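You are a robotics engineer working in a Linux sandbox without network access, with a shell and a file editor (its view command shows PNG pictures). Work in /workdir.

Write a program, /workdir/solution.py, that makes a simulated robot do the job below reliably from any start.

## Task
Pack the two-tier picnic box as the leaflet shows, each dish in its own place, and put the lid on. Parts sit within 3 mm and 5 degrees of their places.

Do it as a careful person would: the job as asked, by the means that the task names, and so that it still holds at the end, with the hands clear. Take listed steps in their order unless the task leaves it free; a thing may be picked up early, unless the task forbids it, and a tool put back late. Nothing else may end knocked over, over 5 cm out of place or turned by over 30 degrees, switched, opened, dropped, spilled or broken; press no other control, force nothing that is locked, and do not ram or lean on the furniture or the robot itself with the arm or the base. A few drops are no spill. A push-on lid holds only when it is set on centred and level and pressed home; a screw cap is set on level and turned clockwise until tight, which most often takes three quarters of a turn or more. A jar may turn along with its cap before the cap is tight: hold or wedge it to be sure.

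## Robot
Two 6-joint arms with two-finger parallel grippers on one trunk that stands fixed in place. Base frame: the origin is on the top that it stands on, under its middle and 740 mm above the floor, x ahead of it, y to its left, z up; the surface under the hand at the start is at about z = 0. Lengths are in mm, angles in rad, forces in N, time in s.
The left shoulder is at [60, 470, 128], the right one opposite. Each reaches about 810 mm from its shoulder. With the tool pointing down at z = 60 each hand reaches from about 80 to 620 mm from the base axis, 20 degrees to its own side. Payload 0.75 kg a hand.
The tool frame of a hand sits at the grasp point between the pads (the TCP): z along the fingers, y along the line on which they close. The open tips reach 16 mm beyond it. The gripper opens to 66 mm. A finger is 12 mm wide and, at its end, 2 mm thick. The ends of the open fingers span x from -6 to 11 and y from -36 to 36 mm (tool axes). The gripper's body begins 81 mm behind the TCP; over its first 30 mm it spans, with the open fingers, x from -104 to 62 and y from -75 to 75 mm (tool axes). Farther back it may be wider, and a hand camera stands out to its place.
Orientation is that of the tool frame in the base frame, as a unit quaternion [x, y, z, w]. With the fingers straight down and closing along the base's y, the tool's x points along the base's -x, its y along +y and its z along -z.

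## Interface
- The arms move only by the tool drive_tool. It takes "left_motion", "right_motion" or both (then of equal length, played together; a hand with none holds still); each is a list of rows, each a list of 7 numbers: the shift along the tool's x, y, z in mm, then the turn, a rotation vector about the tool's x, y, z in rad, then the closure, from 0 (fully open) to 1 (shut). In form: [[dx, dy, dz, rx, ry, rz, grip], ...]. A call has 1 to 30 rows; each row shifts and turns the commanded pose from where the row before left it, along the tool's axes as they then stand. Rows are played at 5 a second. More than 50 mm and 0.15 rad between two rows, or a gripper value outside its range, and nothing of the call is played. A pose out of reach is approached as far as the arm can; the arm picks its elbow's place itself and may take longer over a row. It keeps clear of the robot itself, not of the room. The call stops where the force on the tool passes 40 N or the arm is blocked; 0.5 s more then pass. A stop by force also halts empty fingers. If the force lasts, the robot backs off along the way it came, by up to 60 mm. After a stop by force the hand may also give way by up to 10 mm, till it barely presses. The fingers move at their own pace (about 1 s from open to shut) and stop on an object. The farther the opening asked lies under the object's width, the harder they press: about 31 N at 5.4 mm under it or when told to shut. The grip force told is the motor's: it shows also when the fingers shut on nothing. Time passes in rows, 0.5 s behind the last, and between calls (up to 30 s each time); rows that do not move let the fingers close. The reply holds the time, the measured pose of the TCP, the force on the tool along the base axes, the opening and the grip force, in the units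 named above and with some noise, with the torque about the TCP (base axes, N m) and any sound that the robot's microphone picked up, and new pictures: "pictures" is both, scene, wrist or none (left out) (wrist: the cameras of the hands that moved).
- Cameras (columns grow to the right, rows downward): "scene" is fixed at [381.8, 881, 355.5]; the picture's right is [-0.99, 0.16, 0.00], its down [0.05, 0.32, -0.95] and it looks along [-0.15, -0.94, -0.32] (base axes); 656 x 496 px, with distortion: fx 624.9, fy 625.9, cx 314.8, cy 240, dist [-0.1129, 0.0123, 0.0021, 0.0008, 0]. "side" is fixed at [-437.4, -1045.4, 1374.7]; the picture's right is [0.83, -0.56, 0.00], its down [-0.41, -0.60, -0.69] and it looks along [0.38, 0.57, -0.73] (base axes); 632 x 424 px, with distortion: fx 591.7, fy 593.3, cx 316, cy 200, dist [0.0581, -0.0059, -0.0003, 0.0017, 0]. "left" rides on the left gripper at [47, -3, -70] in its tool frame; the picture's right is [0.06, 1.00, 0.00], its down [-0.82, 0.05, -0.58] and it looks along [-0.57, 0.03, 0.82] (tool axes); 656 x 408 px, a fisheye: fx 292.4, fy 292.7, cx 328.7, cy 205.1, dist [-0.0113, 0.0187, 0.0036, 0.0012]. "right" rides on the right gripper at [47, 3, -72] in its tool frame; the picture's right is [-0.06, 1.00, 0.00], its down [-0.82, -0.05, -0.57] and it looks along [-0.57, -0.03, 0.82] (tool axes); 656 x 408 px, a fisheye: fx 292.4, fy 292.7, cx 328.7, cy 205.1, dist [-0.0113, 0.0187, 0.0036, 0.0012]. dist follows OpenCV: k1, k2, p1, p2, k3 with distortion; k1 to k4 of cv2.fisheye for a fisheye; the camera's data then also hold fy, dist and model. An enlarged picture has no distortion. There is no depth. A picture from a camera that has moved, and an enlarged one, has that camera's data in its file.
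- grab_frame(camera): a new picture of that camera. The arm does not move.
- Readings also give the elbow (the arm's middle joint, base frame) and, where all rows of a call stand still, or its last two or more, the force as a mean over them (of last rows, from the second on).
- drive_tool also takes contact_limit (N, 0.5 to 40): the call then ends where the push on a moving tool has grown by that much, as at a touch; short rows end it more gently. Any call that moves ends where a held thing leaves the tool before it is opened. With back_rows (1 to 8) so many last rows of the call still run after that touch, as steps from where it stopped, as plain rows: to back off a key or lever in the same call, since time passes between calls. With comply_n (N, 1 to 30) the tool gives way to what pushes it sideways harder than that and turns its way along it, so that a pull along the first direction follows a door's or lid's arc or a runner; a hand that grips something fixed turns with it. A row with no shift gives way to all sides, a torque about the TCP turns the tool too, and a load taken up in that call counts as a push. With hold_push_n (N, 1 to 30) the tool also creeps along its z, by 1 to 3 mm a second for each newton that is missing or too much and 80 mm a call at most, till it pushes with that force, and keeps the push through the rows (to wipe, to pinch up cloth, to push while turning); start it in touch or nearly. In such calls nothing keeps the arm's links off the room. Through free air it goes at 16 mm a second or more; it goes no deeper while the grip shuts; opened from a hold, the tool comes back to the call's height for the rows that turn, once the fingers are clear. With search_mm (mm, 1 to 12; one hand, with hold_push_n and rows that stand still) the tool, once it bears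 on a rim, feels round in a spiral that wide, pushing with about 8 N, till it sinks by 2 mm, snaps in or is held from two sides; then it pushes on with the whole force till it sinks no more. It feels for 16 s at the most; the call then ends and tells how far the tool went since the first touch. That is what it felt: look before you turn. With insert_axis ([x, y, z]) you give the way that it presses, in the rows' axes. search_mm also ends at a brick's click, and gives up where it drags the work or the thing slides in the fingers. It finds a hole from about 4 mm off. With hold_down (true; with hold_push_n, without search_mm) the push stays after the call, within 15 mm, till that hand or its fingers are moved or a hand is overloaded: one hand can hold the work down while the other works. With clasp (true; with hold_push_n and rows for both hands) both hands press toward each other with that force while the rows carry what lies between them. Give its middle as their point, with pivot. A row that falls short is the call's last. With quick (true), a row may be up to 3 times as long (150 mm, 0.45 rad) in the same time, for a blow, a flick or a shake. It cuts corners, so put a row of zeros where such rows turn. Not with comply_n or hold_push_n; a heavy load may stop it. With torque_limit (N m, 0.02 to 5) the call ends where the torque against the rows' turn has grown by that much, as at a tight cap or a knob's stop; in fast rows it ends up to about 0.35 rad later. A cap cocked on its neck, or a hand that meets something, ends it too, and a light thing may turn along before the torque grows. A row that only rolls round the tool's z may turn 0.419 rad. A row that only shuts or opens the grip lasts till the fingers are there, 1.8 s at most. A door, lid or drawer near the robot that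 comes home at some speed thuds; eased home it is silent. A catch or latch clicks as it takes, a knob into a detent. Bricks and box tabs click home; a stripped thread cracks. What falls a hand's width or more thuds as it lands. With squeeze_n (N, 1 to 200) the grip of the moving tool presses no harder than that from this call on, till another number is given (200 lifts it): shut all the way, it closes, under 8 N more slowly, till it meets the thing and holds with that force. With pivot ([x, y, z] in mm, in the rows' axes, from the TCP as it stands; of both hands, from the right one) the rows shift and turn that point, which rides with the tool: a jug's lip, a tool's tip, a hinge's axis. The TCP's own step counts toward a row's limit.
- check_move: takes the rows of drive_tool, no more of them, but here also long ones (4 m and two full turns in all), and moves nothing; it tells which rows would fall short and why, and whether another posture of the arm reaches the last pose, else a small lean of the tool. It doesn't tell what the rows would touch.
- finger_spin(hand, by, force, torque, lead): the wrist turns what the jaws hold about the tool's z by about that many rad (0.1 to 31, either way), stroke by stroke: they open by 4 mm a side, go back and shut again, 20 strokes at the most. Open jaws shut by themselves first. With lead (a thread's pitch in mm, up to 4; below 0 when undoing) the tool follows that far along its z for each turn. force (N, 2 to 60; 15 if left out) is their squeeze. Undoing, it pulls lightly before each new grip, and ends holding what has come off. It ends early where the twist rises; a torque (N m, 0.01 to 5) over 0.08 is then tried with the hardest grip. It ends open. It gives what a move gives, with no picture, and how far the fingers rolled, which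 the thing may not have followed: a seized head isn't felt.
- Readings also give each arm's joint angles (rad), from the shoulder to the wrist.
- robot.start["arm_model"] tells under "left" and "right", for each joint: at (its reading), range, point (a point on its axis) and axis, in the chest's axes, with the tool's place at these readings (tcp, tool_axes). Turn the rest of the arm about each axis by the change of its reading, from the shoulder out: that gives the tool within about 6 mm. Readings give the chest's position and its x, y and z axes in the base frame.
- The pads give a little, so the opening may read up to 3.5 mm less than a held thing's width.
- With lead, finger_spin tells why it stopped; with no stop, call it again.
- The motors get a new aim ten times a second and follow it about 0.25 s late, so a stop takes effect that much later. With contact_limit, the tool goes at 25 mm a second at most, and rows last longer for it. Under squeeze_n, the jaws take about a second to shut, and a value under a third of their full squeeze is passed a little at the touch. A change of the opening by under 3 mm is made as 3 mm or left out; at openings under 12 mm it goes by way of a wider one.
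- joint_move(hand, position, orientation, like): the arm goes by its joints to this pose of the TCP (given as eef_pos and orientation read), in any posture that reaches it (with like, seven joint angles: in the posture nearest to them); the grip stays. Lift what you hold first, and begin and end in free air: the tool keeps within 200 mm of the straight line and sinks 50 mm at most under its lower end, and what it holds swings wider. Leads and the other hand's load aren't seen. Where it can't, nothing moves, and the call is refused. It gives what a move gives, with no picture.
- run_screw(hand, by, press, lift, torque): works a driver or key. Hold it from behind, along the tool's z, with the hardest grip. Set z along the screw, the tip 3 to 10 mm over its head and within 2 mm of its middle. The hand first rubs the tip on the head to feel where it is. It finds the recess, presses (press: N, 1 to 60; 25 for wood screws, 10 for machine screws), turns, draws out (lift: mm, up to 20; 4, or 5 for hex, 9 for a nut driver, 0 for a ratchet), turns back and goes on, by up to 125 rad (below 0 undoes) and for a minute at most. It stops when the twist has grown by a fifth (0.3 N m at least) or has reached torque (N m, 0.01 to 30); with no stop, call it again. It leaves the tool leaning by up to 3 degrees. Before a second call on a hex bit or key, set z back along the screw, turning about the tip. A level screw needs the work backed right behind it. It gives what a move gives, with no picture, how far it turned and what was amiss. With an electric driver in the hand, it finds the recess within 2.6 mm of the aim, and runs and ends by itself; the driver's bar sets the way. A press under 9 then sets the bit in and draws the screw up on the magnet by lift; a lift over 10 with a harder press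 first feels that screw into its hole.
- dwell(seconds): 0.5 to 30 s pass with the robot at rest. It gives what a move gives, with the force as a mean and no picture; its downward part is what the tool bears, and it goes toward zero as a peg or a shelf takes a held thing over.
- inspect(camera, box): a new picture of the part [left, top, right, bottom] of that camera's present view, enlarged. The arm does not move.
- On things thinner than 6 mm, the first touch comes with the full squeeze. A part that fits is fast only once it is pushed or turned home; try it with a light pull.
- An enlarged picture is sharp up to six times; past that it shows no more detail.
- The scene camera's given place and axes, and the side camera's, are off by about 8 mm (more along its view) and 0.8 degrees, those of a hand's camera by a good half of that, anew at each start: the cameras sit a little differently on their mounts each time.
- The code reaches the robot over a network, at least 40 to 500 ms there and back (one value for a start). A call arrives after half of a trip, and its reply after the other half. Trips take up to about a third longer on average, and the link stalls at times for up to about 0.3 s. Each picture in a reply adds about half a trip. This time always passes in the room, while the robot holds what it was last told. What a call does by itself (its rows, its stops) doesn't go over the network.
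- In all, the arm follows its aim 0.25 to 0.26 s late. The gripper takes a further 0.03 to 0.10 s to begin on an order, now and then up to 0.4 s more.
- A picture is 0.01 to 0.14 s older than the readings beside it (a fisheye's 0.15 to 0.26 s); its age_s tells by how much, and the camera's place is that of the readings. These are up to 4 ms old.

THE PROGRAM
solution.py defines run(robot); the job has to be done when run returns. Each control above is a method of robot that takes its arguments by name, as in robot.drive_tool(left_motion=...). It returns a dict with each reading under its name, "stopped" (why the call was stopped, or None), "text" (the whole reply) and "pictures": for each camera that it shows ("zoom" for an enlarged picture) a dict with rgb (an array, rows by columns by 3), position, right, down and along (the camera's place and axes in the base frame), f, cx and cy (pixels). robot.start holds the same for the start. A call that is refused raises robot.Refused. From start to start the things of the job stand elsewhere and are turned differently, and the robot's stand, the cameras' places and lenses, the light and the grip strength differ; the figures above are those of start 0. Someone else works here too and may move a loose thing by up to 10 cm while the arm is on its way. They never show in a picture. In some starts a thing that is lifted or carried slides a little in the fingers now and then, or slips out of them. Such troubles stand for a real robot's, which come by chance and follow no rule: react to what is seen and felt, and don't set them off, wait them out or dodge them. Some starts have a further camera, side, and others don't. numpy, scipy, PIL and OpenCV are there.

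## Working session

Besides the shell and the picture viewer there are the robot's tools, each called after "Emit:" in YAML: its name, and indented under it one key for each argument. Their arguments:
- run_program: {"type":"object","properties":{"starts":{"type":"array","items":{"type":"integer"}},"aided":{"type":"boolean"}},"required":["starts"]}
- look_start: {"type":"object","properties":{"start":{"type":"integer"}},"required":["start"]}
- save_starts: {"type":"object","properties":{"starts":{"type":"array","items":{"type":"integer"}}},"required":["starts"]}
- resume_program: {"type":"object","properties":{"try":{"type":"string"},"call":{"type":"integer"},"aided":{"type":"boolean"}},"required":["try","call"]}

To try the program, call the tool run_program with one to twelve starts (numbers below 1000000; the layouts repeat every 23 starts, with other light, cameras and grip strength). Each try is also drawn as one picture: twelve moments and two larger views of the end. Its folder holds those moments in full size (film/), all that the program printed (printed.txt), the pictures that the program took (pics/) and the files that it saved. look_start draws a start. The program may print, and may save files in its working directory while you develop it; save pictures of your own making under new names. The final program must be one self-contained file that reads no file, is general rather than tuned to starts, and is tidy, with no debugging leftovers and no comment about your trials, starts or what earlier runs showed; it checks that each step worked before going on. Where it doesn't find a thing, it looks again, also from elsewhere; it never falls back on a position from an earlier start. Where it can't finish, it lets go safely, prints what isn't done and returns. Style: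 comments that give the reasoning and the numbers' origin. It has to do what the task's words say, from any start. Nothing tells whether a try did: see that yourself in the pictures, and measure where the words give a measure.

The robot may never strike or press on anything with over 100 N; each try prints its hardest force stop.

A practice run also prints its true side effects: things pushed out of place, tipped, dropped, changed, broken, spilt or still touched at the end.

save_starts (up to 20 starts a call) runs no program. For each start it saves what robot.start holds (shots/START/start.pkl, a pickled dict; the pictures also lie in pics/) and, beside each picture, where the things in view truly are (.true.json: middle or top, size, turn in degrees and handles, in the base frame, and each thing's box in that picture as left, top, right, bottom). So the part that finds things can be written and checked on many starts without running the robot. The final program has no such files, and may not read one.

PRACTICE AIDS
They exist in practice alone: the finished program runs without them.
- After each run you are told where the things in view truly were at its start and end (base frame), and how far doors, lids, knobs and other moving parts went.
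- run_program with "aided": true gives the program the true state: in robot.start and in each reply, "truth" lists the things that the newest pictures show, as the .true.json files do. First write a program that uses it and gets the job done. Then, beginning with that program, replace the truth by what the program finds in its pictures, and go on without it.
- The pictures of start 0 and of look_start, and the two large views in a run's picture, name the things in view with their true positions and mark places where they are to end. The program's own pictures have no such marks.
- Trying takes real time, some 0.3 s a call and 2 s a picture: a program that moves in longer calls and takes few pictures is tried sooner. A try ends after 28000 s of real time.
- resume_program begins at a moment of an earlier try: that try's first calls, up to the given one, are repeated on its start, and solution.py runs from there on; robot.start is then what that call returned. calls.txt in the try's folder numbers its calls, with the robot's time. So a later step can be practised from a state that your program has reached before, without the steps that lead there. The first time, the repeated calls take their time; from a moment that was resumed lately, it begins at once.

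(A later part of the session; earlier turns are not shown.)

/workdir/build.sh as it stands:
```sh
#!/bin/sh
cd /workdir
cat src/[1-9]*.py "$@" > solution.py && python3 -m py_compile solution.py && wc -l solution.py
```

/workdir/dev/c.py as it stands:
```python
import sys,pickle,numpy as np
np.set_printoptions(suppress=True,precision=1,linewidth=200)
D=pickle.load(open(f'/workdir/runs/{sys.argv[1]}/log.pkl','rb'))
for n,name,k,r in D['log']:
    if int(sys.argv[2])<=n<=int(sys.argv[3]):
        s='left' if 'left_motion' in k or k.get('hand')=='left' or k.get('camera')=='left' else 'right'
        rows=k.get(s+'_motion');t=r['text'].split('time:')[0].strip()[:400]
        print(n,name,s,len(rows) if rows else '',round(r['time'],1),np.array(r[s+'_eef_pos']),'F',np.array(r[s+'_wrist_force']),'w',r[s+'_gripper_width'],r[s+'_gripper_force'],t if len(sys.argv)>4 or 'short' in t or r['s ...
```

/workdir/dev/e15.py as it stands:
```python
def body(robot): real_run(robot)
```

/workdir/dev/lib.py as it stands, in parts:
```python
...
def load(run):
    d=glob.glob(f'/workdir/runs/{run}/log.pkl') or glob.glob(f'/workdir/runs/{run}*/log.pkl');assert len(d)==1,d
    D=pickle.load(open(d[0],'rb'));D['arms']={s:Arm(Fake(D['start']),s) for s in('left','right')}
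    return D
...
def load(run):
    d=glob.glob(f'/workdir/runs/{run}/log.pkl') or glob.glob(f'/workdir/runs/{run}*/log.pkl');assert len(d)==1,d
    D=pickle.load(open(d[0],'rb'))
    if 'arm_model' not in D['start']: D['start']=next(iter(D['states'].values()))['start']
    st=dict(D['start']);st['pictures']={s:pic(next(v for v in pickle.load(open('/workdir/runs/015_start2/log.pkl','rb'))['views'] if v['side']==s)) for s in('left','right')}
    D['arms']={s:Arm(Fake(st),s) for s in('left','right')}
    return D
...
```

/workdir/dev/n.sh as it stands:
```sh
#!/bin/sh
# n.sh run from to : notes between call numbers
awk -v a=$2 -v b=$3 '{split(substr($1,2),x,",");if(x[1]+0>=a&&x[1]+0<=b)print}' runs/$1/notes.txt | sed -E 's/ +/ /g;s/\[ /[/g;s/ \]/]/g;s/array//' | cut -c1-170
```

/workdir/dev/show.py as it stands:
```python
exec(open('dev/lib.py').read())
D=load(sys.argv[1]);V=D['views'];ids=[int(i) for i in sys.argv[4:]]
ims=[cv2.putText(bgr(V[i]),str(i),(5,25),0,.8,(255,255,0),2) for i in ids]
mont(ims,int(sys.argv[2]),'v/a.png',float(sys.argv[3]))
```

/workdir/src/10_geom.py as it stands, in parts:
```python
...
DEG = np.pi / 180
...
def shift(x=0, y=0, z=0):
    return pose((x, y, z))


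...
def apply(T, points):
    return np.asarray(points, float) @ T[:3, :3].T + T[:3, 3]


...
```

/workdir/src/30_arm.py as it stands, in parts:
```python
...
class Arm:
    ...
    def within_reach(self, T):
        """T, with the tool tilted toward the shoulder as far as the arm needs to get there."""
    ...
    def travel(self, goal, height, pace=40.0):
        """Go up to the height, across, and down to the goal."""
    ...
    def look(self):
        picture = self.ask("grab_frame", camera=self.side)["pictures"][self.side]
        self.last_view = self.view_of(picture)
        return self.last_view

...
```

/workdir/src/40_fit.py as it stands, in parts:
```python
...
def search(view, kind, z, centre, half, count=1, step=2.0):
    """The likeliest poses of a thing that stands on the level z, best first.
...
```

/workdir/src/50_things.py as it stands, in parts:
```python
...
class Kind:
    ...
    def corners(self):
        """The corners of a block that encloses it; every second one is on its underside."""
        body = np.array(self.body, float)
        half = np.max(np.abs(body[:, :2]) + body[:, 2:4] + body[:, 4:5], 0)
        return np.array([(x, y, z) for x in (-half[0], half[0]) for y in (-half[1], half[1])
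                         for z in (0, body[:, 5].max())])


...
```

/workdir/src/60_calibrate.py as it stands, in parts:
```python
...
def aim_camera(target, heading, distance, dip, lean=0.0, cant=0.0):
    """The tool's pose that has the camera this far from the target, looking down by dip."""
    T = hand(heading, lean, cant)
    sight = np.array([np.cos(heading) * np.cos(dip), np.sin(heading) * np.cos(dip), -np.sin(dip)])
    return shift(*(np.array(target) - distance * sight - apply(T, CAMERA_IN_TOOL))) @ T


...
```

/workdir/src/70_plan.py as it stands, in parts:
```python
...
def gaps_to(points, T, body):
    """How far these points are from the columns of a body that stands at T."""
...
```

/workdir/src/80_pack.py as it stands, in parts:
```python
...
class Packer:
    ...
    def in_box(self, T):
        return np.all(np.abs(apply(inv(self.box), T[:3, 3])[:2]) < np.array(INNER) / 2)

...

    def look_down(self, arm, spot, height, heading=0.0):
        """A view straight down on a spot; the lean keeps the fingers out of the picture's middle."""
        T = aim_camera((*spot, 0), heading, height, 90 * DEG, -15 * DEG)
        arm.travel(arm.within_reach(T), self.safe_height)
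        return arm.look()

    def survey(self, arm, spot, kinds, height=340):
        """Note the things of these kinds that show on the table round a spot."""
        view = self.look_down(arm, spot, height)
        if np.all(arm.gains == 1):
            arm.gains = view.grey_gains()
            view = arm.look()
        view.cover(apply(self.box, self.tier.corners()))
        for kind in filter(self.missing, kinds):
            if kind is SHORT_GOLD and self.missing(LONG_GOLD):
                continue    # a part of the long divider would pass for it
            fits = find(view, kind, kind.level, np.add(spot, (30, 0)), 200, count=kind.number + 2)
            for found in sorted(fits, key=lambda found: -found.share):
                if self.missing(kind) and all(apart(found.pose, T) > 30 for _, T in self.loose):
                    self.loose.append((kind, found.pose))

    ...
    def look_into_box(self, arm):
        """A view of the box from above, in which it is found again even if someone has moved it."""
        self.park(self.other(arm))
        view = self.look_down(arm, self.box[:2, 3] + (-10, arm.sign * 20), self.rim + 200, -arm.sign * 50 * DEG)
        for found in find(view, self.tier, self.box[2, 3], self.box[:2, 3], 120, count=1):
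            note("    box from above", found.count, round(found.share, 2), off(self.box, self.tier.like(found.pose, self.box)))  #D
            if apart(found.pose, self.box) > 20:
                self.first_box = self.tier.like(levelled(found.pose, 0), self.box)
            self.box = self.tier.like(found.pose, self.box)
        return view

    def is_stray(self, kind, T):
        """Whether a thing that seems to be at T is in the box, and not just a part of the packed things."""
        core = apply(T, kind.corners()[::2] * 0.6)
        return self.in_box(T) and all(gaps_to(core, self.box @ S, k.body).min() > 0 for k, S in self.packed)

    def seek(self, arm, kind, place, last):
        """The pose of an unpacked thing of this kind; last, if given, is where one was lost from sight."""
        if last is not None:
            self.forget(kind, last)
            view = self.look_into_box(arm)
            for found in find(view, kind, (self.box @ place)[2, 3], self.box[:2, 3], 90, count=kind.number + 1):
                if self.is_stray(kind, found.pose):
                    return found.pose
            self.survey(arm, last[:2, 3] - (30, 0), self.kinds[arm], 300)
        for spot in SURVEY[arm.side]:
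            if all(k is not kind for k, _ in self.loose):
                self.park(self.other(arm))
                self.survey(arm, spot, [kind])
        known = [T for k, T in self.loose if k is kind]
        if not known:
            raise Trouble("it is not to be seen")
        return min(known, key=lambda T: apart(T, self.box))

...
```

View /workdir/v/a.png

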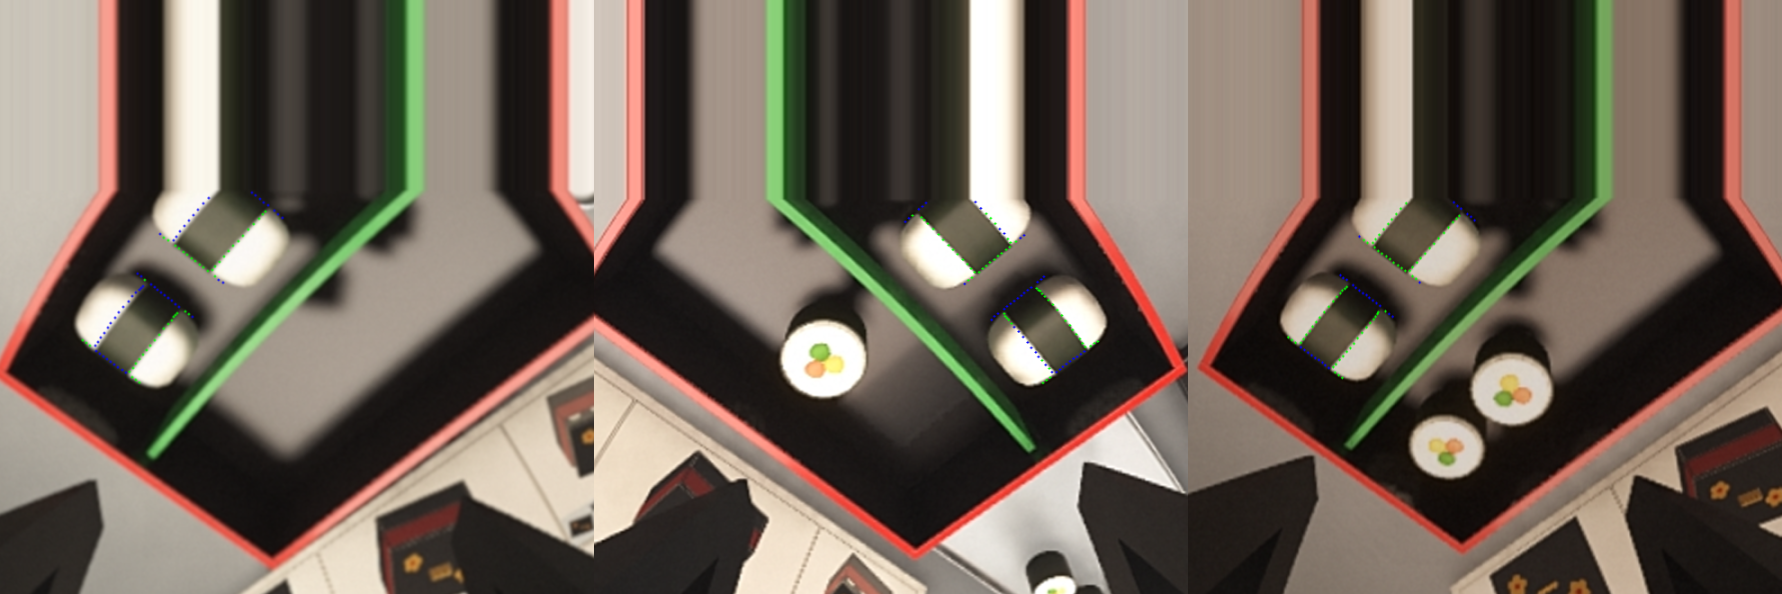

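```bash
cd /workdir && cat > dev/ed.py <<'E'
def sub(f,a,b):
    f='/workdir/src/'+f;s=open(f).read();assert s.count(a)==1,(f,a,s.count(a));open(f,'w').write(s.replace(a,b))
def between(f,a,b,new):
    f='/workdir/src/'+f;s=open(f).read();i=s.index(a);j=s.index(b,i) if b else len(s);open(f,'w').write(s[:i]+new+s[j:])
E
python3 - <<'E'
exec(open('dev/ed.py').read())
f='80_pack.py'
sub(f,'''        view = self.look_down(arm, self.box[:2, 3] + (-10, arm.sign * 20), self.rim + 200, -arm.sign * 50 * DEG)
''','''        T = aim_camera((*self.box[:2, 3], self.rim), -arm.sign * 55 * DEG, 225, 62 * DEG)
        arm.travel(arm.within_reach(T), self.safe_height)
        view = arm.look()
''')
between(f,'    def look_down(self','        if np.all(arm.gains','''    def survey(self, arm, spot, kinds, height=340):
        """Note the things of these kinds that show on the table round a spot."""
        # The camera is straight above it; the lean keeps the fingers out of the picture's middle.
        arm.travel(arm.within_reach(aim_camera((*spot, 0), 0, height, 90 * DEG, -15 * DEG)), self.safe_height)
        view = arm.look()
''')
between(f,'    def is_stray(self','    def seek(self','''    def is_stray(self, kind, T):
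        """Whether a thing has room at T in the box; if not, walls or packed things have passed for it."""
        core = apply(T, kind.corners()[::2] * 0.6)
        return (all(self.in_box(shift(*point)) for point in core)
                and all(gaps_to(core, self.box @ S, k.body).min() > 0 for k, S in self.packed))

''')
sub(f,'90, count=kind.number + 1):','90, count=8):')
E
cat >> dev/sum.py <<'E'
    try:
        last={}
        for n,name,k,r in D['log']:
            for t in r.get('truth') or []:
                if t.get('tilt',0)>15: print('  tilted',n,t['name'],t['centre'],t['tilt'])
    except Exception as e: print(repr(e))
    C=[re.sub(r'np.float64|array| +(?=[ \]])|(?<=\[) +','',l.split('check ')[1]) for l in N if '  check' in l]
    E=np.array([[float(x) for x in re.findall(r'-?\d+\.?\d*',c.split('err')[1])][:2] for c in C if 'err' in c])
    if len(C): print('  check errs',np.hypot(*E.T).round(1),[c for c in C if 'None' in c])
E
./build.sh dev/rec.py dev/e15.py
```

```text
1708 solution.py
```

Emit:
run_program:
  starts: [37,21,17,15]
  aided: true

```text
start 37: the program ran to its end; ended at 1212 s after 649 calls; force stops 0; side effects: none; picture: runs/028_start37/film.png
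truly, at the start (base frame, mm): red tier middle [357.0, -244.0, 29.0], turned -88.0 degrees; black lid middle [169.0, 258.0, 21.0], turned -89.0 degrees; long gold divider middle [127.0, 6.0, 25.0], turned -99.0 degrees; short gold divider middle [166.0, 0.0, 25.0], turned -99.0 degrees; green divider middle [87.0, 12.0, 25.0], turned -99.0 degrees; black bean cup middle [125.0, -139.0, 17.0], turned 61.0 degrees; green bean cup middle [93.0, -308.0, 17.0], turned 112.0 degrees; potato salad cup middle [211.0, -276.0, 17.0], turned 89.0 degrees; carrot salad cup middle [219.0, -363.0, 17.0], turned 99.0 degrees; rice barrel middle [333.0, 217.0, 19.0], turned -83.0 degrees; rice barrel middle [329.0, 292.0, 19.0], turned -90.0 degrees; rice barrel middle [325.0, 367.0, 19.0], turned -85.0 degrees; sushi roll middle [413.0, 201.0, 18.0], turned 93.0 degrees; sushi roll middle [409.0, 264.0, 18.0], turned 163.0 degrees; sushi roll middle [406.0, 328.0, 18.0], turned -127.0 degrees; sushi roll middle [403.0, 392.0, 18.0], turned -57.0 degrees
truly, at the end (base frame, mm): red tier middle [340.0, 0.0, 75.0], turned -90.0 degrees; black lid middle [169.0, 258.0, 21.0], turned -89.0 degrees; long gold divider middle [339.0, 0.0, 24.0], turned -90.0 degrees; short gold divider middle [339.0, 1.0, 24.0], turned 180.0 degrees; green divider middle [340.0, 0.0, 76.0], turned -90.0 degrees; black bean cup middle [303.0, 48.0, 22.0], turned -2.0 degrees; green bean cup middle [301.0, -46.0, 22.0], turned 66.0 degrees; potato salad cup middle [377.0, 49.0, 22.0], turned 66.0 degrees; carrot salad cup middle [378.0, -48.0, 22.0], turned 77.0 degrees; rice barrel middle [301.0, -30.0, 73.0], turned -111.0 degrees; rice barrel middle [301.0, 1.0, 72.0], turned -91.0 degrees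; rice barrel middle [302.0, 58.0, 72.0], turned -90.0 degrees; sushi roll middle [378.0, -67.0, 71.0], turned -153.0 degrees; sushi roll middle [377.0, -23.0, 71.0], turned 163.0 degrees; sushi roll middle [377.0, 21.0, 71.0], turned -141.0 degrees; sushi roll middle [377.0, 68.0, 71.0], turned -100.0 degrees
rice barrel: the right arm was stopped: stopped in row 9 (right hand): the held thing left the tool; the commanded pose is now the measured one
rice barrel: the right arm has no grasp that takes it to its place
rice barrel: the right arm has no grasp that takes it to its place
rice barrel: the right arm has no grasp that takes it to its place
rice barrel: the right arm has no grasp that takes it to its place
rice barrel: the right arm has no grasp that takes it to its place
rice barrel: the right arm has no grasp that takes it to its place
rice barrel: the right arm has no grasp that takes it to its place
Not done: the rice barrel is not in its place. Still to pack: lid.

start 21: the program ran to its end; ended at 820 s after 396 calls; force stops 0; side effects: none; picture: runs/028_start21/film.png
truly, at the start (base frame, mm): red tier middle [366.0, -284.0, 29.0], turned -95.0 degrees; black lid middle [129.0, 218.0, 21.0], turned -91.0 degrees; long gold divider middle [132.0, 3.0, 25.0], turned -97.0 degrees; short gold divider middle [172.0, -2.0, 25.0], turned -97.0 degrees; green divider middle [92.0, 8.0, 25.0], turned -97.0 degrees; black bean cup middle [199.0, -154.0, 17.0], turned 91.0 degrees; green bean cup middle [213.0, -325.0, 17.0], turned 77.0 degrees; potato salad cup middle [172.0, -250.0, 17.0], turned 95.0 degrees; carrot salad cup middle [207.0, -434.0, 17.0], turned 104.0 degrees; rice barrel middle [349.0, 204.0, 19.0],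 turned -86.0 degrees; rice barrel middle [349.0, 279.0, 19.0], turned -93.0 degrees; rice barrel middle [349.0, 354.0, 19.0], turned -88.0 degrees; sushi roll middle [428.0, 183.0, 18.0], turned 90.0 degrees; sushi roll middle [428.0, 247.0, 18.0], turned 160.0 degrees; sushi roll middle [428.0, 311.0, 18.0], turned -130.0 degrees; sushi roll middle [428.0, 375.0, 18.0], turned -60.0 degrees
truly, at the end (base frame, mm): red tier middle [340.0, 1.0, 75.0], turned -90.0 degrees; black lid middle [129.0, 218.0, 21.0], turned -91.0 degrees; long gold divider middle [340.0, 2.0, 24.0], turned -90.0 degrees; short gold divider middle [339.0, 2.0, 24.0], turned 180.0 degrees; green divider middle [340.0, 2.0, 76.0], turned -90.0 degrees; black bean cup middle [302.0, 50.0, 22.0], turned 47.0 degrees; green bean cup middle [303.0, -45.0, 22.0], turned 112.0 degrees; potato salad cup middle [379.0, 50.0, 22.0], turned 28.0 degrees; carrot salad cup middle [377.0, -46.0, 22.0], turned 97.0 degrees; rice barrel middle [301.0, -57.0, 72.0], turned -91.0 degrees; rice barrel middle [339.0, 123.0, 15.0], turned 93.0 degrees; rice barrel middle [349.0, 354.0, 19.0], turned -88.0 degrees; sushi roll middle [428.0, 183.0, 18.0], turned 90.0 degrees; sushi roll middle [428.0, 247.0, 18.0], turned 160.0 degrees; sushi roll middle [428.0, 311.0, 18.0], turned -130.0 degrees; sushi roll middle [428.0, 375.0, 18.0], turned -60.0 degrees
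red tier: the right arm was stopped: stopped in row 6 (right hand): the held thing left the tool; the commanded pose is now the measured one
rice barrel: the left arm was stopped: stopped in row 13 (left hand): the held thing left the tool; the commanded pose is now the measured one
rice barrel: the left arm has no grasp that takes it to its place
rice barrel: the left arm has no grasp that takes it to its place
rice barrel: the left arm has no grasp that takes it to its place
rice barrel: the left arm has no grasp that takes it to its place
rice barrel: the left arm has no grasp that takes it to its place
rice barrel: the left arm has no grasp that takes it to its place
rice barrel: the left arm has no grasp that takes it to its place
rice barrel: the left arm has no grasp that takes it to its place
Not done: the rice barrel is not in its place. Still to pack: rice barrel, rice barrel, sushi roll, sushi roll, sushi roll, sushi roll, lid.

start 17: the program ran to its end; ended at 1181 s after 658 calls; force stops 1, the hardest at 59 N; side effects: none; picture: runs/028_start17/film.png
truly, at the start (base frame, mm): red tier middle [380.0, -281.0, 29.0], turned -99.0 degrees; black lid middle [166.0, 269.0, 21.0], turned -107.0 degrees; long gold divider middle [135.0, -39.0, 25.0], turned -96.0 degrees; short gold divider middle [175.0, -44.0, 25.0], turned -96.0 degrees; green divider middle [95.0, -35.0, 25.0], turned -96.0 degrees; black bean cup middle [200.0, -160.0, 17.0], turned 90.0 degrees; green bean cup middle [193.0, -315.0, 17.0], turned 84.0 degrees; potato salad cup middle [110.0, -191.0, 17.0], turned 93.0 degrees; carrot salad cup middle [237.0, -413.0, 17.0], turned 119.0 degrees; rice barrel middle [340.0, 234.0, 19.0], turned -85.0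 degrees; rice barrel middle [339.0, 309.0, 19.0], turned -92.0 degrees; rice barrel middle [337.0, 384.0, 19.0], turned -87.0 degrees; sushi roll middle [420.0, 215.0, 18.0], turned 91.0 degrees; sushi roll middle [419.0, 279.0, 18.0], turned 161.0 degrees; sushi roll middle [417.0, 343.0, 18.0], turned -129.0 degrees; sushi roll middle [416.0, 407.0, 18.0], turned -59.0 degrees
truly, at the end (base frame, mm): red tier middle [166.0, 263.0, 75.0], turned -107.0 degrees; black lid middle [166.0, 264.0, 119.0], turned -107.0 degrees; long gold divider middle [167.0, 262.0, 24.0], turned -107.0 degrees; short gold divider middle [167.0, 262.0, 24.0], turned 163.0 degrees; green divider middle [166.0, 263.0, 76.0], turned -107.0 degrees; black bean cup middle [145.0, 318.0, 22.0], turned 12.0 degrees; green bean cup middle [119.0, 227.0, 22.0], turned 35.0 degrees; potato salad cup middle [216.0, 295.0, 22.0], turned 2.0 degrees; carrot salad cup middle [191.0, 205.0, 22.0], turned 79.0 degrees; rice barrel middle [114.0, 216.0, 72.0], turned -107.0 degrees; rice barrel middle [130.0, 274.0, 72.0], turned -107.0 degrees; rice barrel middle [148.0, 329.0, 72.0], turned -107.0 degrees; sushi roll middle [182.0, 188.0, 71.0], turned -170.0 degrees; sushi roll middle [195.0, 230.0, 71.0], turned 151.0 degrees; sushi roll middle [210.0, 271.0, 71.0], turned 163.0 degrees; sushi roll middle [223.0, 314.0, 71.0], turned -152.0 degrees
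potato salad cup: it is not where it was
green bean cup: the right arm was stopped: stopped in row 10 (right hand): the held thing left the tool; the commanded pose is now the measured one
lid: it does not lie in the fingers as it should
lid: it is not to be seen
lid: the left arm has no way to [377. 450. 258.]
lid: the left arm has no way to [387. 290. 258.]
lid: the left arm has no way to [387. 290. 258.]
lid: the left arm has no way to [387. 290. 258.]
lid: the left arm has no way to [387. 290. 258.]
lid: the left arm has no way to [387. 290. 258.]
lid: the left arm has no way to [387. 290. 258.]
Not done: the lid is not in its place. Still to pack: lid.

start 15: the program ran to its end; ended at 1002 s after 568 calls; force stops 0; side effects: none; picture: runs/028_start15/film.png
truly, at the start (base frame, mm): red tier middle [350.0, -242.0, 29.0], turned -94.0 degrees; black lid middle [97.0, 243.0, 21.0], turned -74.0 degrees; long gold divider middle [184.0, -3.0, 25.0], turned -84.0 degrees; short gold divider middle [223.0, 1.0, 25.0], turned -84.0 degrees; green divider middle [144.0, -7.0, 25.0], turned -84.0 degrees; black bean cup middle [147.0, -163.0, 17.0], turned 121.0 degrees; green bean cup middle [129.0, -253.0, 17.0], turned 97.0 degrees; potato salad cup middle [213.0, -289.0, 17.0], turned 70.0 degrees; carrot salad cup middle [263.0, -460.0, 17.0], turned 53.0 degrees; rice barrel middle [333.0, 244.0, 19.0], turned -91.0 degrees; rice barrel middle [339.0, 319.0, 19.0], turned -98.0 degrees; rice barrel middle [345.0, 394.0, 19.0], turned -93.0 degrees; sushi roll middle [410.0, 217.0, 18.0], turned 85.0 degrees; sushi roll middle [415.0, 281.0, 18.0], turned 155.0 degrees; sushi roll middle [421.0, 344.0, 18.0], turned -135.0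 degrees; sushi roll middle [426.0, 408.0, 18.0], turned -65.0 degrees
truly, at the end (base frame, mm): red tier middle [340.0, 1.0, 75.0], turned -90.0 degrees; black lid middle [97.0, 243.0, 21.0], turned -74.0 degrees; long gold divider middle [339.0, 1.0, 24.0], turned -90.0 degrees; short gold divider middle [339.0, 1.0, 24.0], turned 180.0 degrees; green divider middle [341.0, 1.0, 76.0], turned -90.0 degrees; black bean cup middle [303.0, 49.0, 22.0], turned 60.0 degrees; green bean cup middle [303.0, -46.0, 22.0], turned 81.0 degrees; potato salad cup middle [377.0, 48.0, 22.0], turned 85.0 degrees; rice barrel middle [302.0, -57.0, 72.0], turned -90.0 degrees; rice barrel middle [303.0, 2.0, 72.0], turned -89.0 degrees; rice barrel middle [303.0, 61.0, 72.0], turned -90.0 degrees; sushi roll middle [377.0, -64.0, 71.0], turned -162.0 degrees; sushi roll middle [377.0, -20.0, 71.0], turned 125.0 degrees; sushi roll middle [378.0, 24.0, 71.0], turned -159.0 degrees; sushi roll middle [426.0, 408.0, 18.0], turned -65.0 degrees; steel rice tray middle [376.0, 316.0, 6.0], turned -95.0 degrees
sushi roll: it is not to be seen
sushi roll: it is not to be seen
sushi roll: it is not to be seen
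sushi roll: it is not to be seen
sushi roll: it is not to be seen
sushi roll: it is not to be seen
sushi roll: it is not to be seen
sushi roll: it is not to be seen
sushi roll: it is not to be seen
Not done: the sushi roll is not in its place. Still to pack: sushi roll, lid.
```

```bash
cd /workdir && python3 dev/sum.py 028; python3 - <<'E'
import pickle,glob,re
for d in sorted(glob.glob('runs/02[58]*/log.pkl')):
    D=pickle.load(open(d,'rb'));keys=set();out=[]
    for x in D['log']:
        r=x[3];keys|=set(r)
        for l in r['text'].split('\n'):
            if re.search('sound|heard|click|thud',l): out.append(f'{x[0]}:{l[:90]}')
    print(d,out)
print(keys)
E
```

```text
== runs/028_start15
calibrated [345.7 -0.3 -1.6] 1.58 [6, 6]
pww(-0,-0,0.8) LGD81; pww(0,-0.2,0.1) SGD114; p(0,0.2,0.3) PSC133; p(-0.8,0.3,0.2) CSC151; p(-0.1,-0.4,-0.1) BBC169; p(-1.8,0.1,0.4)p(0.4,0.6,-0.1) GBC205; p(0.7,-1,0.3)p(-0.3,-0.1,0.3)pwwwwww(0.1,-0.1,-0.5) RT280; pww(0,0.7,0.5) GD309; p(-0.4,1.2,0.2)p(-0.6,0.2,0.2) RB346; p(0.3,0.5,0.2) RB364; p(-0.2,1.4,0.5) RB381; p(-0.1,1.4,0.2)p(-0.6,-0.1,0.1) SR420; p(-1,-0.7,0.6) SR443; p(-0.3,0.1,0.2) SR459;  !471:it is not to be seen!  !483:it is not to be seen!  !495:it is not to be seen!  !507:it is not to be seen!  !519:it is not to be seen!  !531:it is not to be seen!  !543:it is not to be seen!  !555:it is not to be seen!  !567:it is not to be seen! 
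box [339.   1.] -90;0.0 0.0 0.7 2.1 1.6 1.6 1.0 1.0 0.5 1.1 2.1 1.1 1.1 1.1 43.0 356.7 | barrel yaw [-90, -89, -90] tilts []
  check errs [0.  1.4] ['potato salad cup None', 'black bean cup None']
== runs/028_start17
calibrated [335.9 0. -1.6] 1.05 [6, 7]
pww(-0,-0.4,1.2) LGD81; pwwww(-0,-0.3,0.1) SGD124; p !129:it is not where it was! pu(0.9,-1.1,0.4) PSC156; p(0.6,-2.3,0.3)p(-0,1.3,0.4) CSC195; p(0.1,-0.4,-0.2) BBC216; p !226:the right arm was stopped: stopped in row 10 (right ! p(0,1.1,0.4) GBC253; pww(0.3,0.1,-0) RT278; pww(0,0.3,0.1) GD310; p(-1.4,1.8,0.1)p(-1.2,-1.1,1)p(-0.6,-0.7,-0.1) RB370; p(-0.9,0.9,-0.3) RB390; p(-0.5,0.1,-0.1) RB416; p(0.8,-2.1,0.3)p(1.6,1,0.4)p(0.1,-1.3,0.3) SR475; p(0.2,-1.4,0.3) SR498; p(-1.7,-1.8,0.3)p(0.4,1.2,0.3) SR532; p(-1.6,-0.7,0.1)p(0.3,0.2,-0) SR571; p(-2.2,-0.1,1.3)p(0.1,-1.4,0.4)pw !625:it does not lie in the fingers as it should!  !650:it is not to be seen!  !658:the left arm has no way to [377. 450. 258.]!  !658:the left arm has no way to [387. 290. 258.]!  !658:the left arm has no way to [387. 290. 258.]!  !658:the left arm has no way to [387. 290. 258.]!  !658:the left arm has no way to [387. 290. 258.]!  !658:the left arm has no way to [387. 290. 258.]!  !658:the left arm has no way to [387. 290. 258.]! 
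box [167. 262.] -107;0.0 0.0 1.6 2.1 0.4 1.8 1.4 0.0 2.6 0.1 1.0 1.1 1.1 2.7 2.2 1.0 | barrel yaw [-107, -107, -107] tilts []
  tilted 621 black lid [335.0, 139.0, 150.0] 19
  tilted 622 black lid [335.0, 139.0, 150.0] 19
  tilted 623 black lid [335.0, 139.0, 150.0] 19
  tilted 624 black lid [336.0, -3.0, 150.0] 19
  tilted 625 black lid [336.0, -3.0, 150.0] 19
  tilted 626 black lid [336.0, -3.0, 150.0] 19
  check errs [2.1 0.4 1.1 0.7 0.2 1.  0.4 0.7 0.8 1.1] ['rice barrel None']
== runs/028_start21
calibrated [344.8 3.2 -1.6] 1.24 [7, 7]
pwuw(-0,0.4,0.8) LGD81; pww(-0,-0.9,0) SGD110; p(-0.2,0.8,0.3) PSC135; p(0.1,-0.6,0.2) CSC153; p(0.3,-0.3,0.2) BBC174; p(-1.7,0.6,0.6)p(0.1,0.7,0.5) GBC210; p !225:the right arm was stopped: stopped in row 6 (right h! pwww(-0.6,-0,-0.1) RT259; pww(-0,0.5,0.2) GD292; p(0.3,-0.1,0.6)p(-0.6,0.2,-0.6) RB339; p !351:the left arm was stopped: stopped in row 13 (left ha!  !360:the left arm has no grasp that takes it to its place!  !365:the left arm has no grasp that takes it to its place!  !370:the left arm has no grasp that takes it to its place!  !375:the left arm has no grasp that takes it to its place!  !380:the left arm has no grasp that takes it to its place!  !385:the left arm has no grasp that takes it to its place!  !390:the left arm has no grasp that takes it to its place!  !395:the left arm has no grasp that takes it to its place! 
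box [339.5   2. ] -90;0.5 0.5 2.1 0.5 0.5 1.1 1.1 1.0 1.5 58.0 93.2 258.6 216.7 176.0 137.2 318.1 | barrel yaw [-91, 93, -88] tilts [172]
  tilted 351 rice barrel [339.0, 123.0, 15.0] 172
  tilted 352 rice barrel [339.0, 123.0, 15.0] 172
  tilted 353 rice barrel [339.0, 123.0, 15.0] 172
  tilted 354 rice barrel [339.0, 123.0, 15.0] 172
  tilted 355 rice barrel [339.0, 123.0, 15.0] 172
  tilted 356 rice barrel [339.0, 123.0, 15.0] 172
  tilted 357 rice barrel [339.0, 123.0, 15.0] 172
  tilted 358 rice barrel [339.0, 123.0, 15.0] 172
  tilted 359 rice barrel [339.0, 123.0, 15.0] 172
  tilted 360 rice barrel [339.0, 123.0, 15.0] 172
  tilted 361 rice barrel [339.0, 123.0, 15.0] 172
  tilted 362 rice barrel [339.0, 123.0, 15.0] 172
  tilted 363 rice barrel [339.0, 123.0, 15.0] 172
  tilted 364 rice barrel [339.0, 123.0, 15.0] 172
  tilted 365 rice barrel [339.0, 123.0, 15.0] 172
  tilted 366 rice barrel [339.0, 123.0, 15.0] 172
  tilted 367 rice barrel [339.0, 123.0, 15.0] 172
  tilted 368 rice barrel [339.0, 123.0, 15.0] 172
  tilted 369 rice barrel [339.0, 123.0, 15.0] 172
  tilted 370 rice barrel [339.0, 123.0, 15.0] 172
  tilted 371 rice barrel [339.0, 123.0, 15.0] 172
  tilted 372 rice barrel [339.0, 123.0, 15.0] 172
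  tilted 373 rice barrel [339.0, 123.0, 15.0] 172
  tilted 374 rice barrel [339.0, 123.0, 15.0] 172
  tilted 375 rice barrel [339.0, 123.0, 15.0] 172
  tilted 376 rice barrel [339.0, 123.0, 15.0] 172
  tilted 377 rice barrel [339.0, 123.0, 15.0] 172
  tilted 378 rice barrel [339.0, 123.0, 15.0] 172
  tilted 379 rice barrel [339.0, 123.0, 15.0] 172
  tilted 380 rice barrel [339.0, 123.0, 15.0] 172
  tilted 381 rice barrel [339.0, 123.0, 15.0] 172
  tilted 382 rice barrel [339.0, 123.0, 15.0] 172
  tilted 383 rice barrel [339.0, 123.0, 15.0] 172
  tilted 384 rice barrel [339.0, 123.0, 15.0] 172
  tilted 385 rice barrel [339.0, 123.0, 15.0] 172
  tilted 386 rice barrel [339.0, 123.0, 15.0] 172
  tilted 387 rice barrel [339.0, 123.0, 15.0] 172
  tilted 388 rice barrel [339.0, 123.0, 15.0] 172
  tilted 389 rice barrel [339.0, 123.0, 15.0] 172
  tilted 390 rice barrel [339.0, 123.0, 15.0] 172
  tilted 391 rice barrel [339.0, 123.0, 15.0] 172
  tilted 392 rice barrel [339.0, 123.0, 15.0] 172
  tilted 393 rice barrel [339.0, 123.0, 15.0] 172
  tilted 394 rice barrel [339.0, 123.0, 15.0] 172
  tilted 395 rice barrel [339.0, 123.0, 15.0] 172
  tilted 396 rice barrel [339.0, 123.0, 15.0] 172
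  check errs [1.5 0.3 0.2 1. ] []
== runs/028_start37
calibrated [337.9 1.9 -1.6] 1.39 [6, 7]
pww(0,0.9,0.9) LGD71; pww(0,-0.4,0.1) SGD102; p(-1.2,-0.4,0) PSC123; p(0.6,0.4,0.2) CSC140; p(-0.5,0.8,-0) BBC157; p(-1.1,-0.8,0.2) GBC176; p(0.5,0.8,-0.1)pww(0.4,-0.1,-0.8) RT219; pww(-0,1.5,-0) GD255; p(0.8,-0.3,-0.1)p(0.3,0.9,0.8) RB295; p(-0.3,-0.8,-0.3) RB317; p(-1,0.5,0.8) RB338; p(0.3,0,0.2)pu(3.1,0.1,0.7)p(-1.7,-1.1,-0.4)p(1.9,-0.1,0.6)p(-1.7,1,-0.3)p(0.8,0.4,0.8) SR460; p(-1,-1.4,0.2)p(0.5,-0.1,0.6) SR497; p(-2.4,-0.6,0.4)p(0.7,-0.3,0.1) SR534; p(2.5,1.2,-0.3)p(-2.2,-0,-0.4)p(-1.3,-0.2,-0.1) SR592; p(-1.3,-1,1.3)p !623:the right arm was stopped: stopped in row 9 (right h!  !630:the right arm has no grasp that takes it to its plac!  !633:the right arm has no grasp that takes it to its plac!  !636:the right arm has no grasp that takes it to its plac!  !639:the right arm has no grasp that takes it to its plac!  !642:the right arm has no grasp that takes it to its plac!  !645:the right arm has no grasp that takes it to its plac!  !648:the right arm has no grasp that takes it to its plac! 
box [339.    0.5] -90;0.5 0.5 1.1 1.8 1.5 1.1 1.1 0.0 28.1 1.8 0.5 1.1 1.1 1.1 2.1 324.7 | barrel yaw [-111, -91, -90] tilts [81]
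  tilted 623 rice barrel [301.0, -30.0, 73.0] 81
  tilted 624 rice barrel [301.0, -30.0, 73.0] 81
  tilted 625 rice barrel [301.0, -30.0, 73.0] 81
  tilted 626 rice barrel [301.0, -30.0, 73.0] 81
  tilted 627 rice barrel [301.0, -30.0, 73.0] 81
  tilted 628 rice barrel [301.0, -30.0, 73.0] 81
  tilted 629 rice barrel [301.0, -30.0, 73.0] 81
  tilted 630 rice barrel [301.0, -30.0, 73.0] 81
  tilted 631 rice barrel [301.0, -30.0, 73.0] 81
  tilted 632 rice barrel [301.0, -30.0, 73.0] 81
  tilted 633 rice barrel [301.0, -30.0, 73.0] 81
  tilted 634 rice barrel [301.0, -30.0, 73.0] 81
  tilted 635 rice barrel [301.0, -30.0, 73.0] 81
  tilted 636 rice barrel [301.0, -30.0, 73.0] 81
  tilted 637 rice barrel [301.0, -30.0, 73.0] 81
  tilted 638 rice barrel [301.0, -30.0, 73.0] 81
  tilted 639 rice barrel [301.0, -30.0, 73.0] 81
  tilted 640 rice barrel [301.0, -30.0, 73.0] 81
  tilted 641 rice barrel [301.0, -30.0, 73.0] 81
  tilted 642 rice barrel [301.0, -30.0, 73.0] 81
  tilted 643 rice barrel [301.0, -30.0, 73.0] 81
  tilted 644 rice barrel [301.0, -30.0, 73.0] 81
  tilted 645 rice barrel [301.0, -30.0, 73.0] 81
  tilted 646 rice barrel [301.0, -30.0, 73.0] 81
  tilted 647 rice barrel [301.0, -30.0, 73.0] 81
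  tilted 648 rice barrel [301.0, -30.0, 73.0] 81
  tilted 649 rice barrel [301.0, -30.0, 73.0] 81
  check errs [1.4 0.2 0.7] ['black bean cup None', 'rice barrel None']
runs/025_start13/log.pkl []
runs/025_start14/log.pkl []
runs/028_start15/log.pkl []
runs/028_start17/log.pkl []
runs/028_start21/log.pkl ['351:heard: thud']
runs/028_start37/log.pkl []
{'left_wrist_force', 'right_wrist_force', '1.98 times; it has an f, cx and cy of its own', 'left_orientation', '1.95 times; it has an f, cx and cy of its own', 'right_joint angles', '1.97 times; it has an f, cx and cy of its own', 'right_orientation', 'left_gripper_force', 'taken', 'right_gripper_force', 'chest position', 'chest axes', 'right_mean force', 'time', 'left_joint angles', "left joints allow a turn about the tool's z of", '1.99 times; it has an f, cx and cy of its own', '2.27 times; it has an f, cx and cy of its own', "right joints allow a turn about the tool's z of", 'left_gripper_width', 'right_eef_pos', 'truth', 'right hand would fall short', 'stopped in row 9 (right hand)', 'stopped', 'every row is in reach', 'right_gripper_width', 'right_elbow', 'left_moment', 'left_eef_pos', 'left_mean force', 'text', 'left_elbow', 'right_moment'}
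```

```bash
cd /workdir && dev/n.sh 028_start17 590 650 | tail -22; python3 dev/c.py 028_start17 612 636
```

```text
[599,v115] at grasp [0.6 0.3]
[600,v115] width 29.9 4.7
[603,v116] in hand 27 0.52 [-0.2 0.5 -0.9 -0.1 0.4 0.8] err[0.6 -0. 0.3 0.] tilt 1
[603,v116] box 161 0.98 [0.6 -0.8 0.4 -0.1 -0. -0.]
[605,v116] down [0.1 -0.5 -2.2 -0.1 0.1 -0.]
[609,v117] box 233 0.98 [0.4 0.1 0.1 -0.1 -0.1 0.]
[609,v117] sight 43 0.77 err[0.6 -0.3 0.5 0.3]
[609,v117] result [0.1 -1.4 0.4 -0.6 0.4 0.1]
[609,v117] check rice barrel (0.73, ([-1.5, 0.8, -0.1, -0.6, 0.4, 0.1]), 'err[-0.2 -0.1 0.6 -0.6]')
[609,v117] check rice barrel (0.72, ([-0.9, 0.9, -0.1, -0.6, 0.4, 1.2]), 'err[0.1 1. 1.2 0.5]')
[609,v117] check sushi roll (1.0, ([0.1, -1.2, 0.1, -0.4, -0.6, -0.1]), 'err[0.3 0.3 0.1 0.]')
[609,v117] check sushi roll (1.0, ([0. , -1.8, 0.1, -0.4, -0.6, -0.1]), 'err[0.6 0.4 0.6 0.]')
[609,v117] check sushi roll (1.0, ([-0.4, 0.8, 0.1, -0.4, -0.6, -0.1]), 'err[-0.1 0.8 1. 0.]')
[609,v117] check sushi roll (0.9, ([-1.7, -0.1, 0. , -0.4, -0.6, -0.1]), 'err[-0.2 1.1 1.5 0.]')
[612,v117] plan lid 0.7 (0, 5, -5, ([25.7, 78.1])) -107 -90
[615,v118] sight 163 0.99 err[1.7 1.2 0.1 0.1]
[618,v118] at grasp [0.8 0.5]
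[619,v118] width 9.5 31.6
[623,v119] box 356 1.0 [0.5 -1.7 0.2 -0.8 -0.5 0.]
[625,v120] watch 51 0.19 vs guess [2.4 -1.5 -3.4 -0. -2.1 -0.7] in box [4.5 -1.8 79.2 0.4 -3.1 -0.5] err[-1.2 0.2 -3.1 -0.2] tilt 19
[625,v120] TROUBLE it does not lie in the fingers as it should
[650,v128] TROUBLE it is not to be seenTraceback (most recent call last):
  File "/workdir/dev/c.py", line 8, in <module>
    print(n,name,s,len(rows) if rows else '',round(r['time'],1),np.array(r[s+'_eef_pos']),'F',np.array(r[s+'_wrist_force']),'w',r[s+'_gripper_width'],r[s+'_gripper_force'],t if len(sys.argv)>4 or 'short' in t or r['stopped'] else '')
                                                   ~^^^^^^^^
KeyError: 'time'
```

```bash
cd /workdir && sed -i "s/    if int(sys.argv\[2\])<=n<=int(sys.argv\[3\]):/    if int(sys.argv[2])<=n<=int(sys.argv[3]) and 'time' in r:/" dev/c.py && python3 - <<'E'
s=open('dev/sum.py').read()
s=s.replace("if t.get('tilt',0)>15: print('  tilted',n,t['name'],t['centre'],t['tilt'])","if t.get('tilt',0)>8 and abs(last.get(t['name'],0)-t['tilt'])>8: last[t['name']]=t['tilt'];print('  tilted',n,t['name'],t['centre'],t['tilt'])")
open('dev/sum.py','w').write(s)
E
python3 dev/c.py 028_start17 619 636 | cut -c1-250; python3 - <<'E'
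import pickle
D=pickle.load(open('/workdir/runs/028_start17/log.pkl','rb'))
for n,name,k,r in D['log']:
    if 619<=n<=640 and r.get('truth'): print(n,[(t['name'][:9],t['centre'],t['yaw'],t.get('tilt')) for t in r['truth'] if 'lid' in t['name'] or 'red' in t['name']])
E
```

```text
619 drive_tool left 4 1101.2 [163.  266.4  40.6] F [0.5 0.7 5.7] w 9.5 31.6 
620 drive_tool left 6 1103.0 [163.3 267.2  76.1] F [ 0.4 -0.7 -8.5] w 9.5 32.0 
621 drive_tool left 19 1107.5 [332.8 139.  169.9] F [-4.3  3.9 -3.4] w 9.5 32.2 
622 drive_tool right 20 1112.2 [ 391.2 -149.8  307.6] F [-4.3 -2.7 -3.9] w 66.0 0.2 
624 drive_tool left 8 1114.8 [334.2  -0.9 169.4] F [ 2.9 -5.4  1.5] w 9.5 32.8 
626 drive_tool left 4 1116.6 [334.3  -0.9 169.4] F [ 3.7 -4.   2.1] w 9.5 32.6 
627 drive_tool left 23 1121.3 [161.4 261.9 134.6] F [-0.2  1.   7.1] w 9.5 32.3 
628 drive_tool left 4 1122.8 [161.5 261.9 134.6] F [-0.5 -0.3  5.7] w 9.5 32.3 
629 drive_tool left 20 1124.0 [161.4 262.1 134.7] F [-0.2  0.5 -1.7] w 9.5 31.8 
630 joint_move left  1124.9 [161.4 262.2 134.7] F [ 0.6 -0.9  3.2] w 9.5 31.8 
631 drive_tool left 4 1126.8 [163.2 261.7 135.4] F [ 1.4 -0.7  2. ] w 27.5 0.0 
632 drive_tool left 3 1128.0 [159.6 265.7 145.9] F [ 1.  -0.8 -3.1] w 27.5 0.2 
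633 drive_tool left 4 1129.9 [159.7 265.9 146.5] F [ 0.6 -0.1 -1.9] w 65.6 0.1 
634 drive_tool right 20 1134.6 [ 227.9 -394.5  280.6] F [2.2 1.7 2. ] w 66.0 0.1 
635 drive_tool left 14 1138.1 [296.9  52.3 233.3] F [-4.6  6.9 -3.9] w 65.6 0.0 
619 [('red tier', [337.0, 2.0, 75.0], -90.0, 0), ('black lid', [166.0, 269.0, 21.0], -107.0, 0)]
620 [('red tier', [337.0, 2.0, 75.0], -90.0, 0), ('black lid', [167.0, 269.0, 56.0], -108.0, 10)]
621 [('red tier', [337.0, 2.0, 75.0], -90.0, 0), ('black lid', [335.0, 139.0, 150.0], -90.0, 19)]
622 [('red tier', [337.0, 2.0, 75.0], -90.0, 0), ('black lid', [335.0, 139.0, 150.0], -90.0, 19)]
623 [('red tier', [337.0, 2.0, 75.0], -90.0, 0), ('black lid', [335.0, 139.0, 150.0], -90.0, 19)]
624 [('red tier', [337.0, 2.0, 75.0], -90.0, 0), ('black lid', [336.0, -3.0, 150.0], -90.0, 19)]
625 [('red tier', [337.0, 2.0, 75.0], -90.0, 0), ('black lid', [336.0, -3.0, 150.0], -90.0, 19)]
626 [('red tier', [337.0, 2.0, 75.0], -90.0, 0), ('black lid', [336.0, -3.0, 150.0], -90.0, 19)]
627 [('red tier', [167.0, 263.0, 75.0], -107.0, 0), ('black lid', [166.0, 264.0, 119.0], -107.0, 0)]
628 [('red tier', [166.0, 263.0, 75.0], -107.0, 0), ('black lid', [166.0, 264.0, 119.0], -107.0, 0)]
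629 [('red tier', [166.0, 263.0, 75.0], -107.0, 0), ('black lid', [166.0, 264.0, 119.0], -107.0, 0)]
630 [('red tier', [166.0, 263.0, 75.0], -107.0, 0), ('black lid', [166.0, 264.0, 119.0], -107.0, 0)]
631 [('red tier', [166.0, 263.0, 75.0], -107.0, 0), ('black lid', [166.0, 264.0, 119.0], -107.0, 0)]
632 [('red tier', [166.0, 263.0, 75.0], -107.0, 0), ('black lid', [166.0, 264.0, 119.0], -107.0, 0)]
633 [('red tier', [166.0, 263.0, 75.0], -107.0, 0), ('black lid', [166.0, 264.0, 119.0], -107.0, 0)]
634 [('red tier', [166.0, 263.0, 75.0], -107.0, 0), ('black lid', [166.0, 264.0, 119.0], -107.0, 0)]
635 [('red tier', [166.0, 263.0, 75.0], -107.0, 0), ('black lid', [166.0, 264.0, 119.0], -107.0, 0)]
636 [('red tier', [166.0, 263.0, 75.0], -107.0, 0), ('black lid', [166.0, 264.0, 119.0], -107.0, 0)]
637 [('red tier', [166.0, 263.0, 75.0], -107.0, 0), ('black lid', [166.0, 264.0, 119.0], -107.0, 0)]
638 [('red tier', [166.0, 263.0, 75.0], -107.0, 0), ('black lid', [166.0, 264.0, 119.0], -107.0, 0)]
639 [('red tier', [166.0, 263.0, 75.0], -107.0, 0), ('black lid', [166.0, 264.0, 119.0], -107.0, 0)]
640 [('red tier', [166.0, 263.0, 75.0], -107.0, 0), ('black lid', [166.0, 264.0, 119.0], -107.0, 0)]
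```

View /workdir/runs/028_start17/film.png

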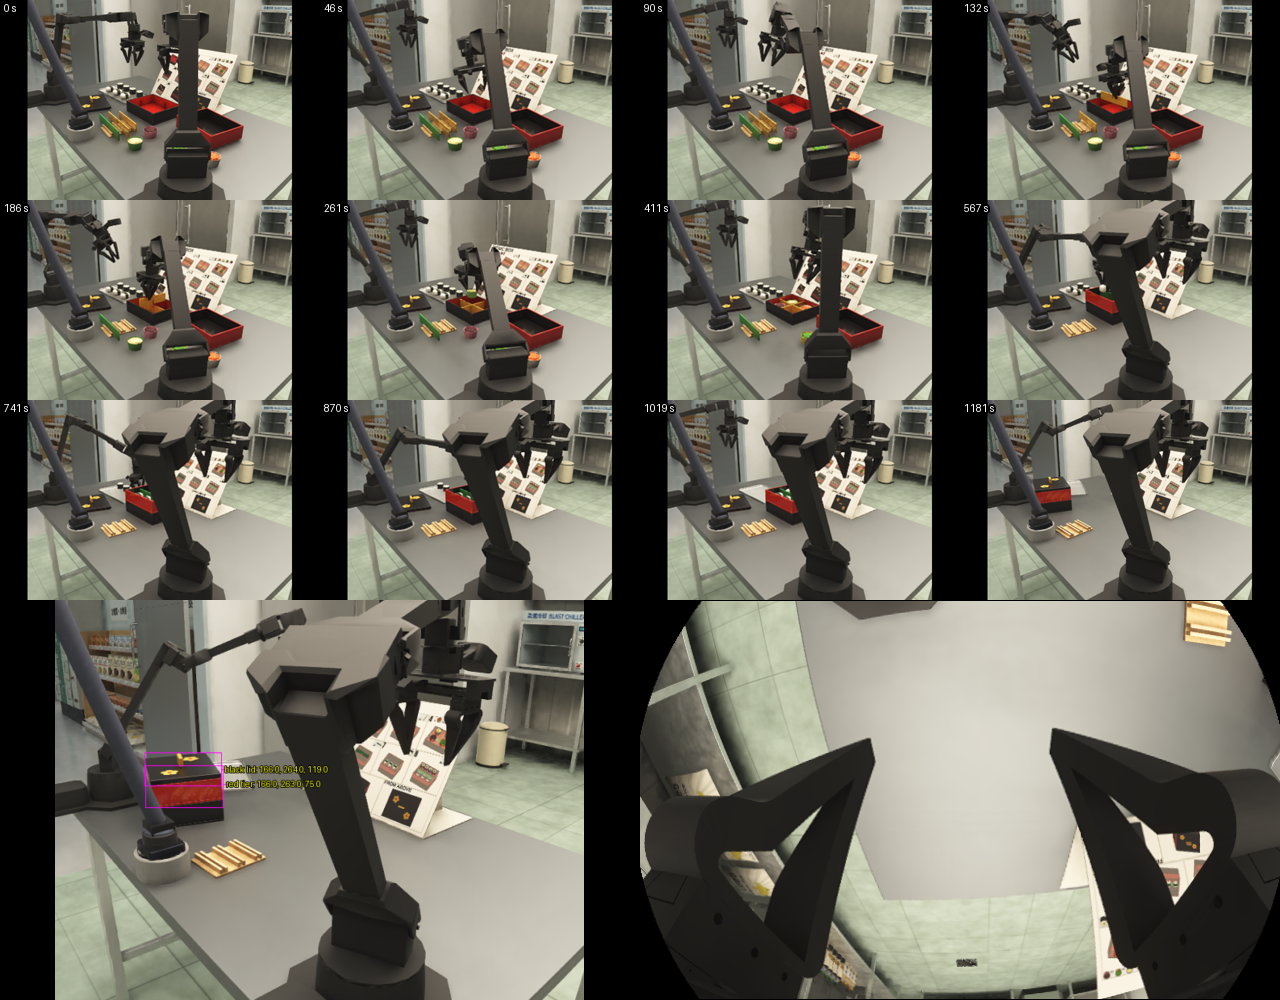

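```bash
cd /workdir && python3 dev/show.py 028_start17 2 0.9 118 119 120 117
```

```text
(no output)
```

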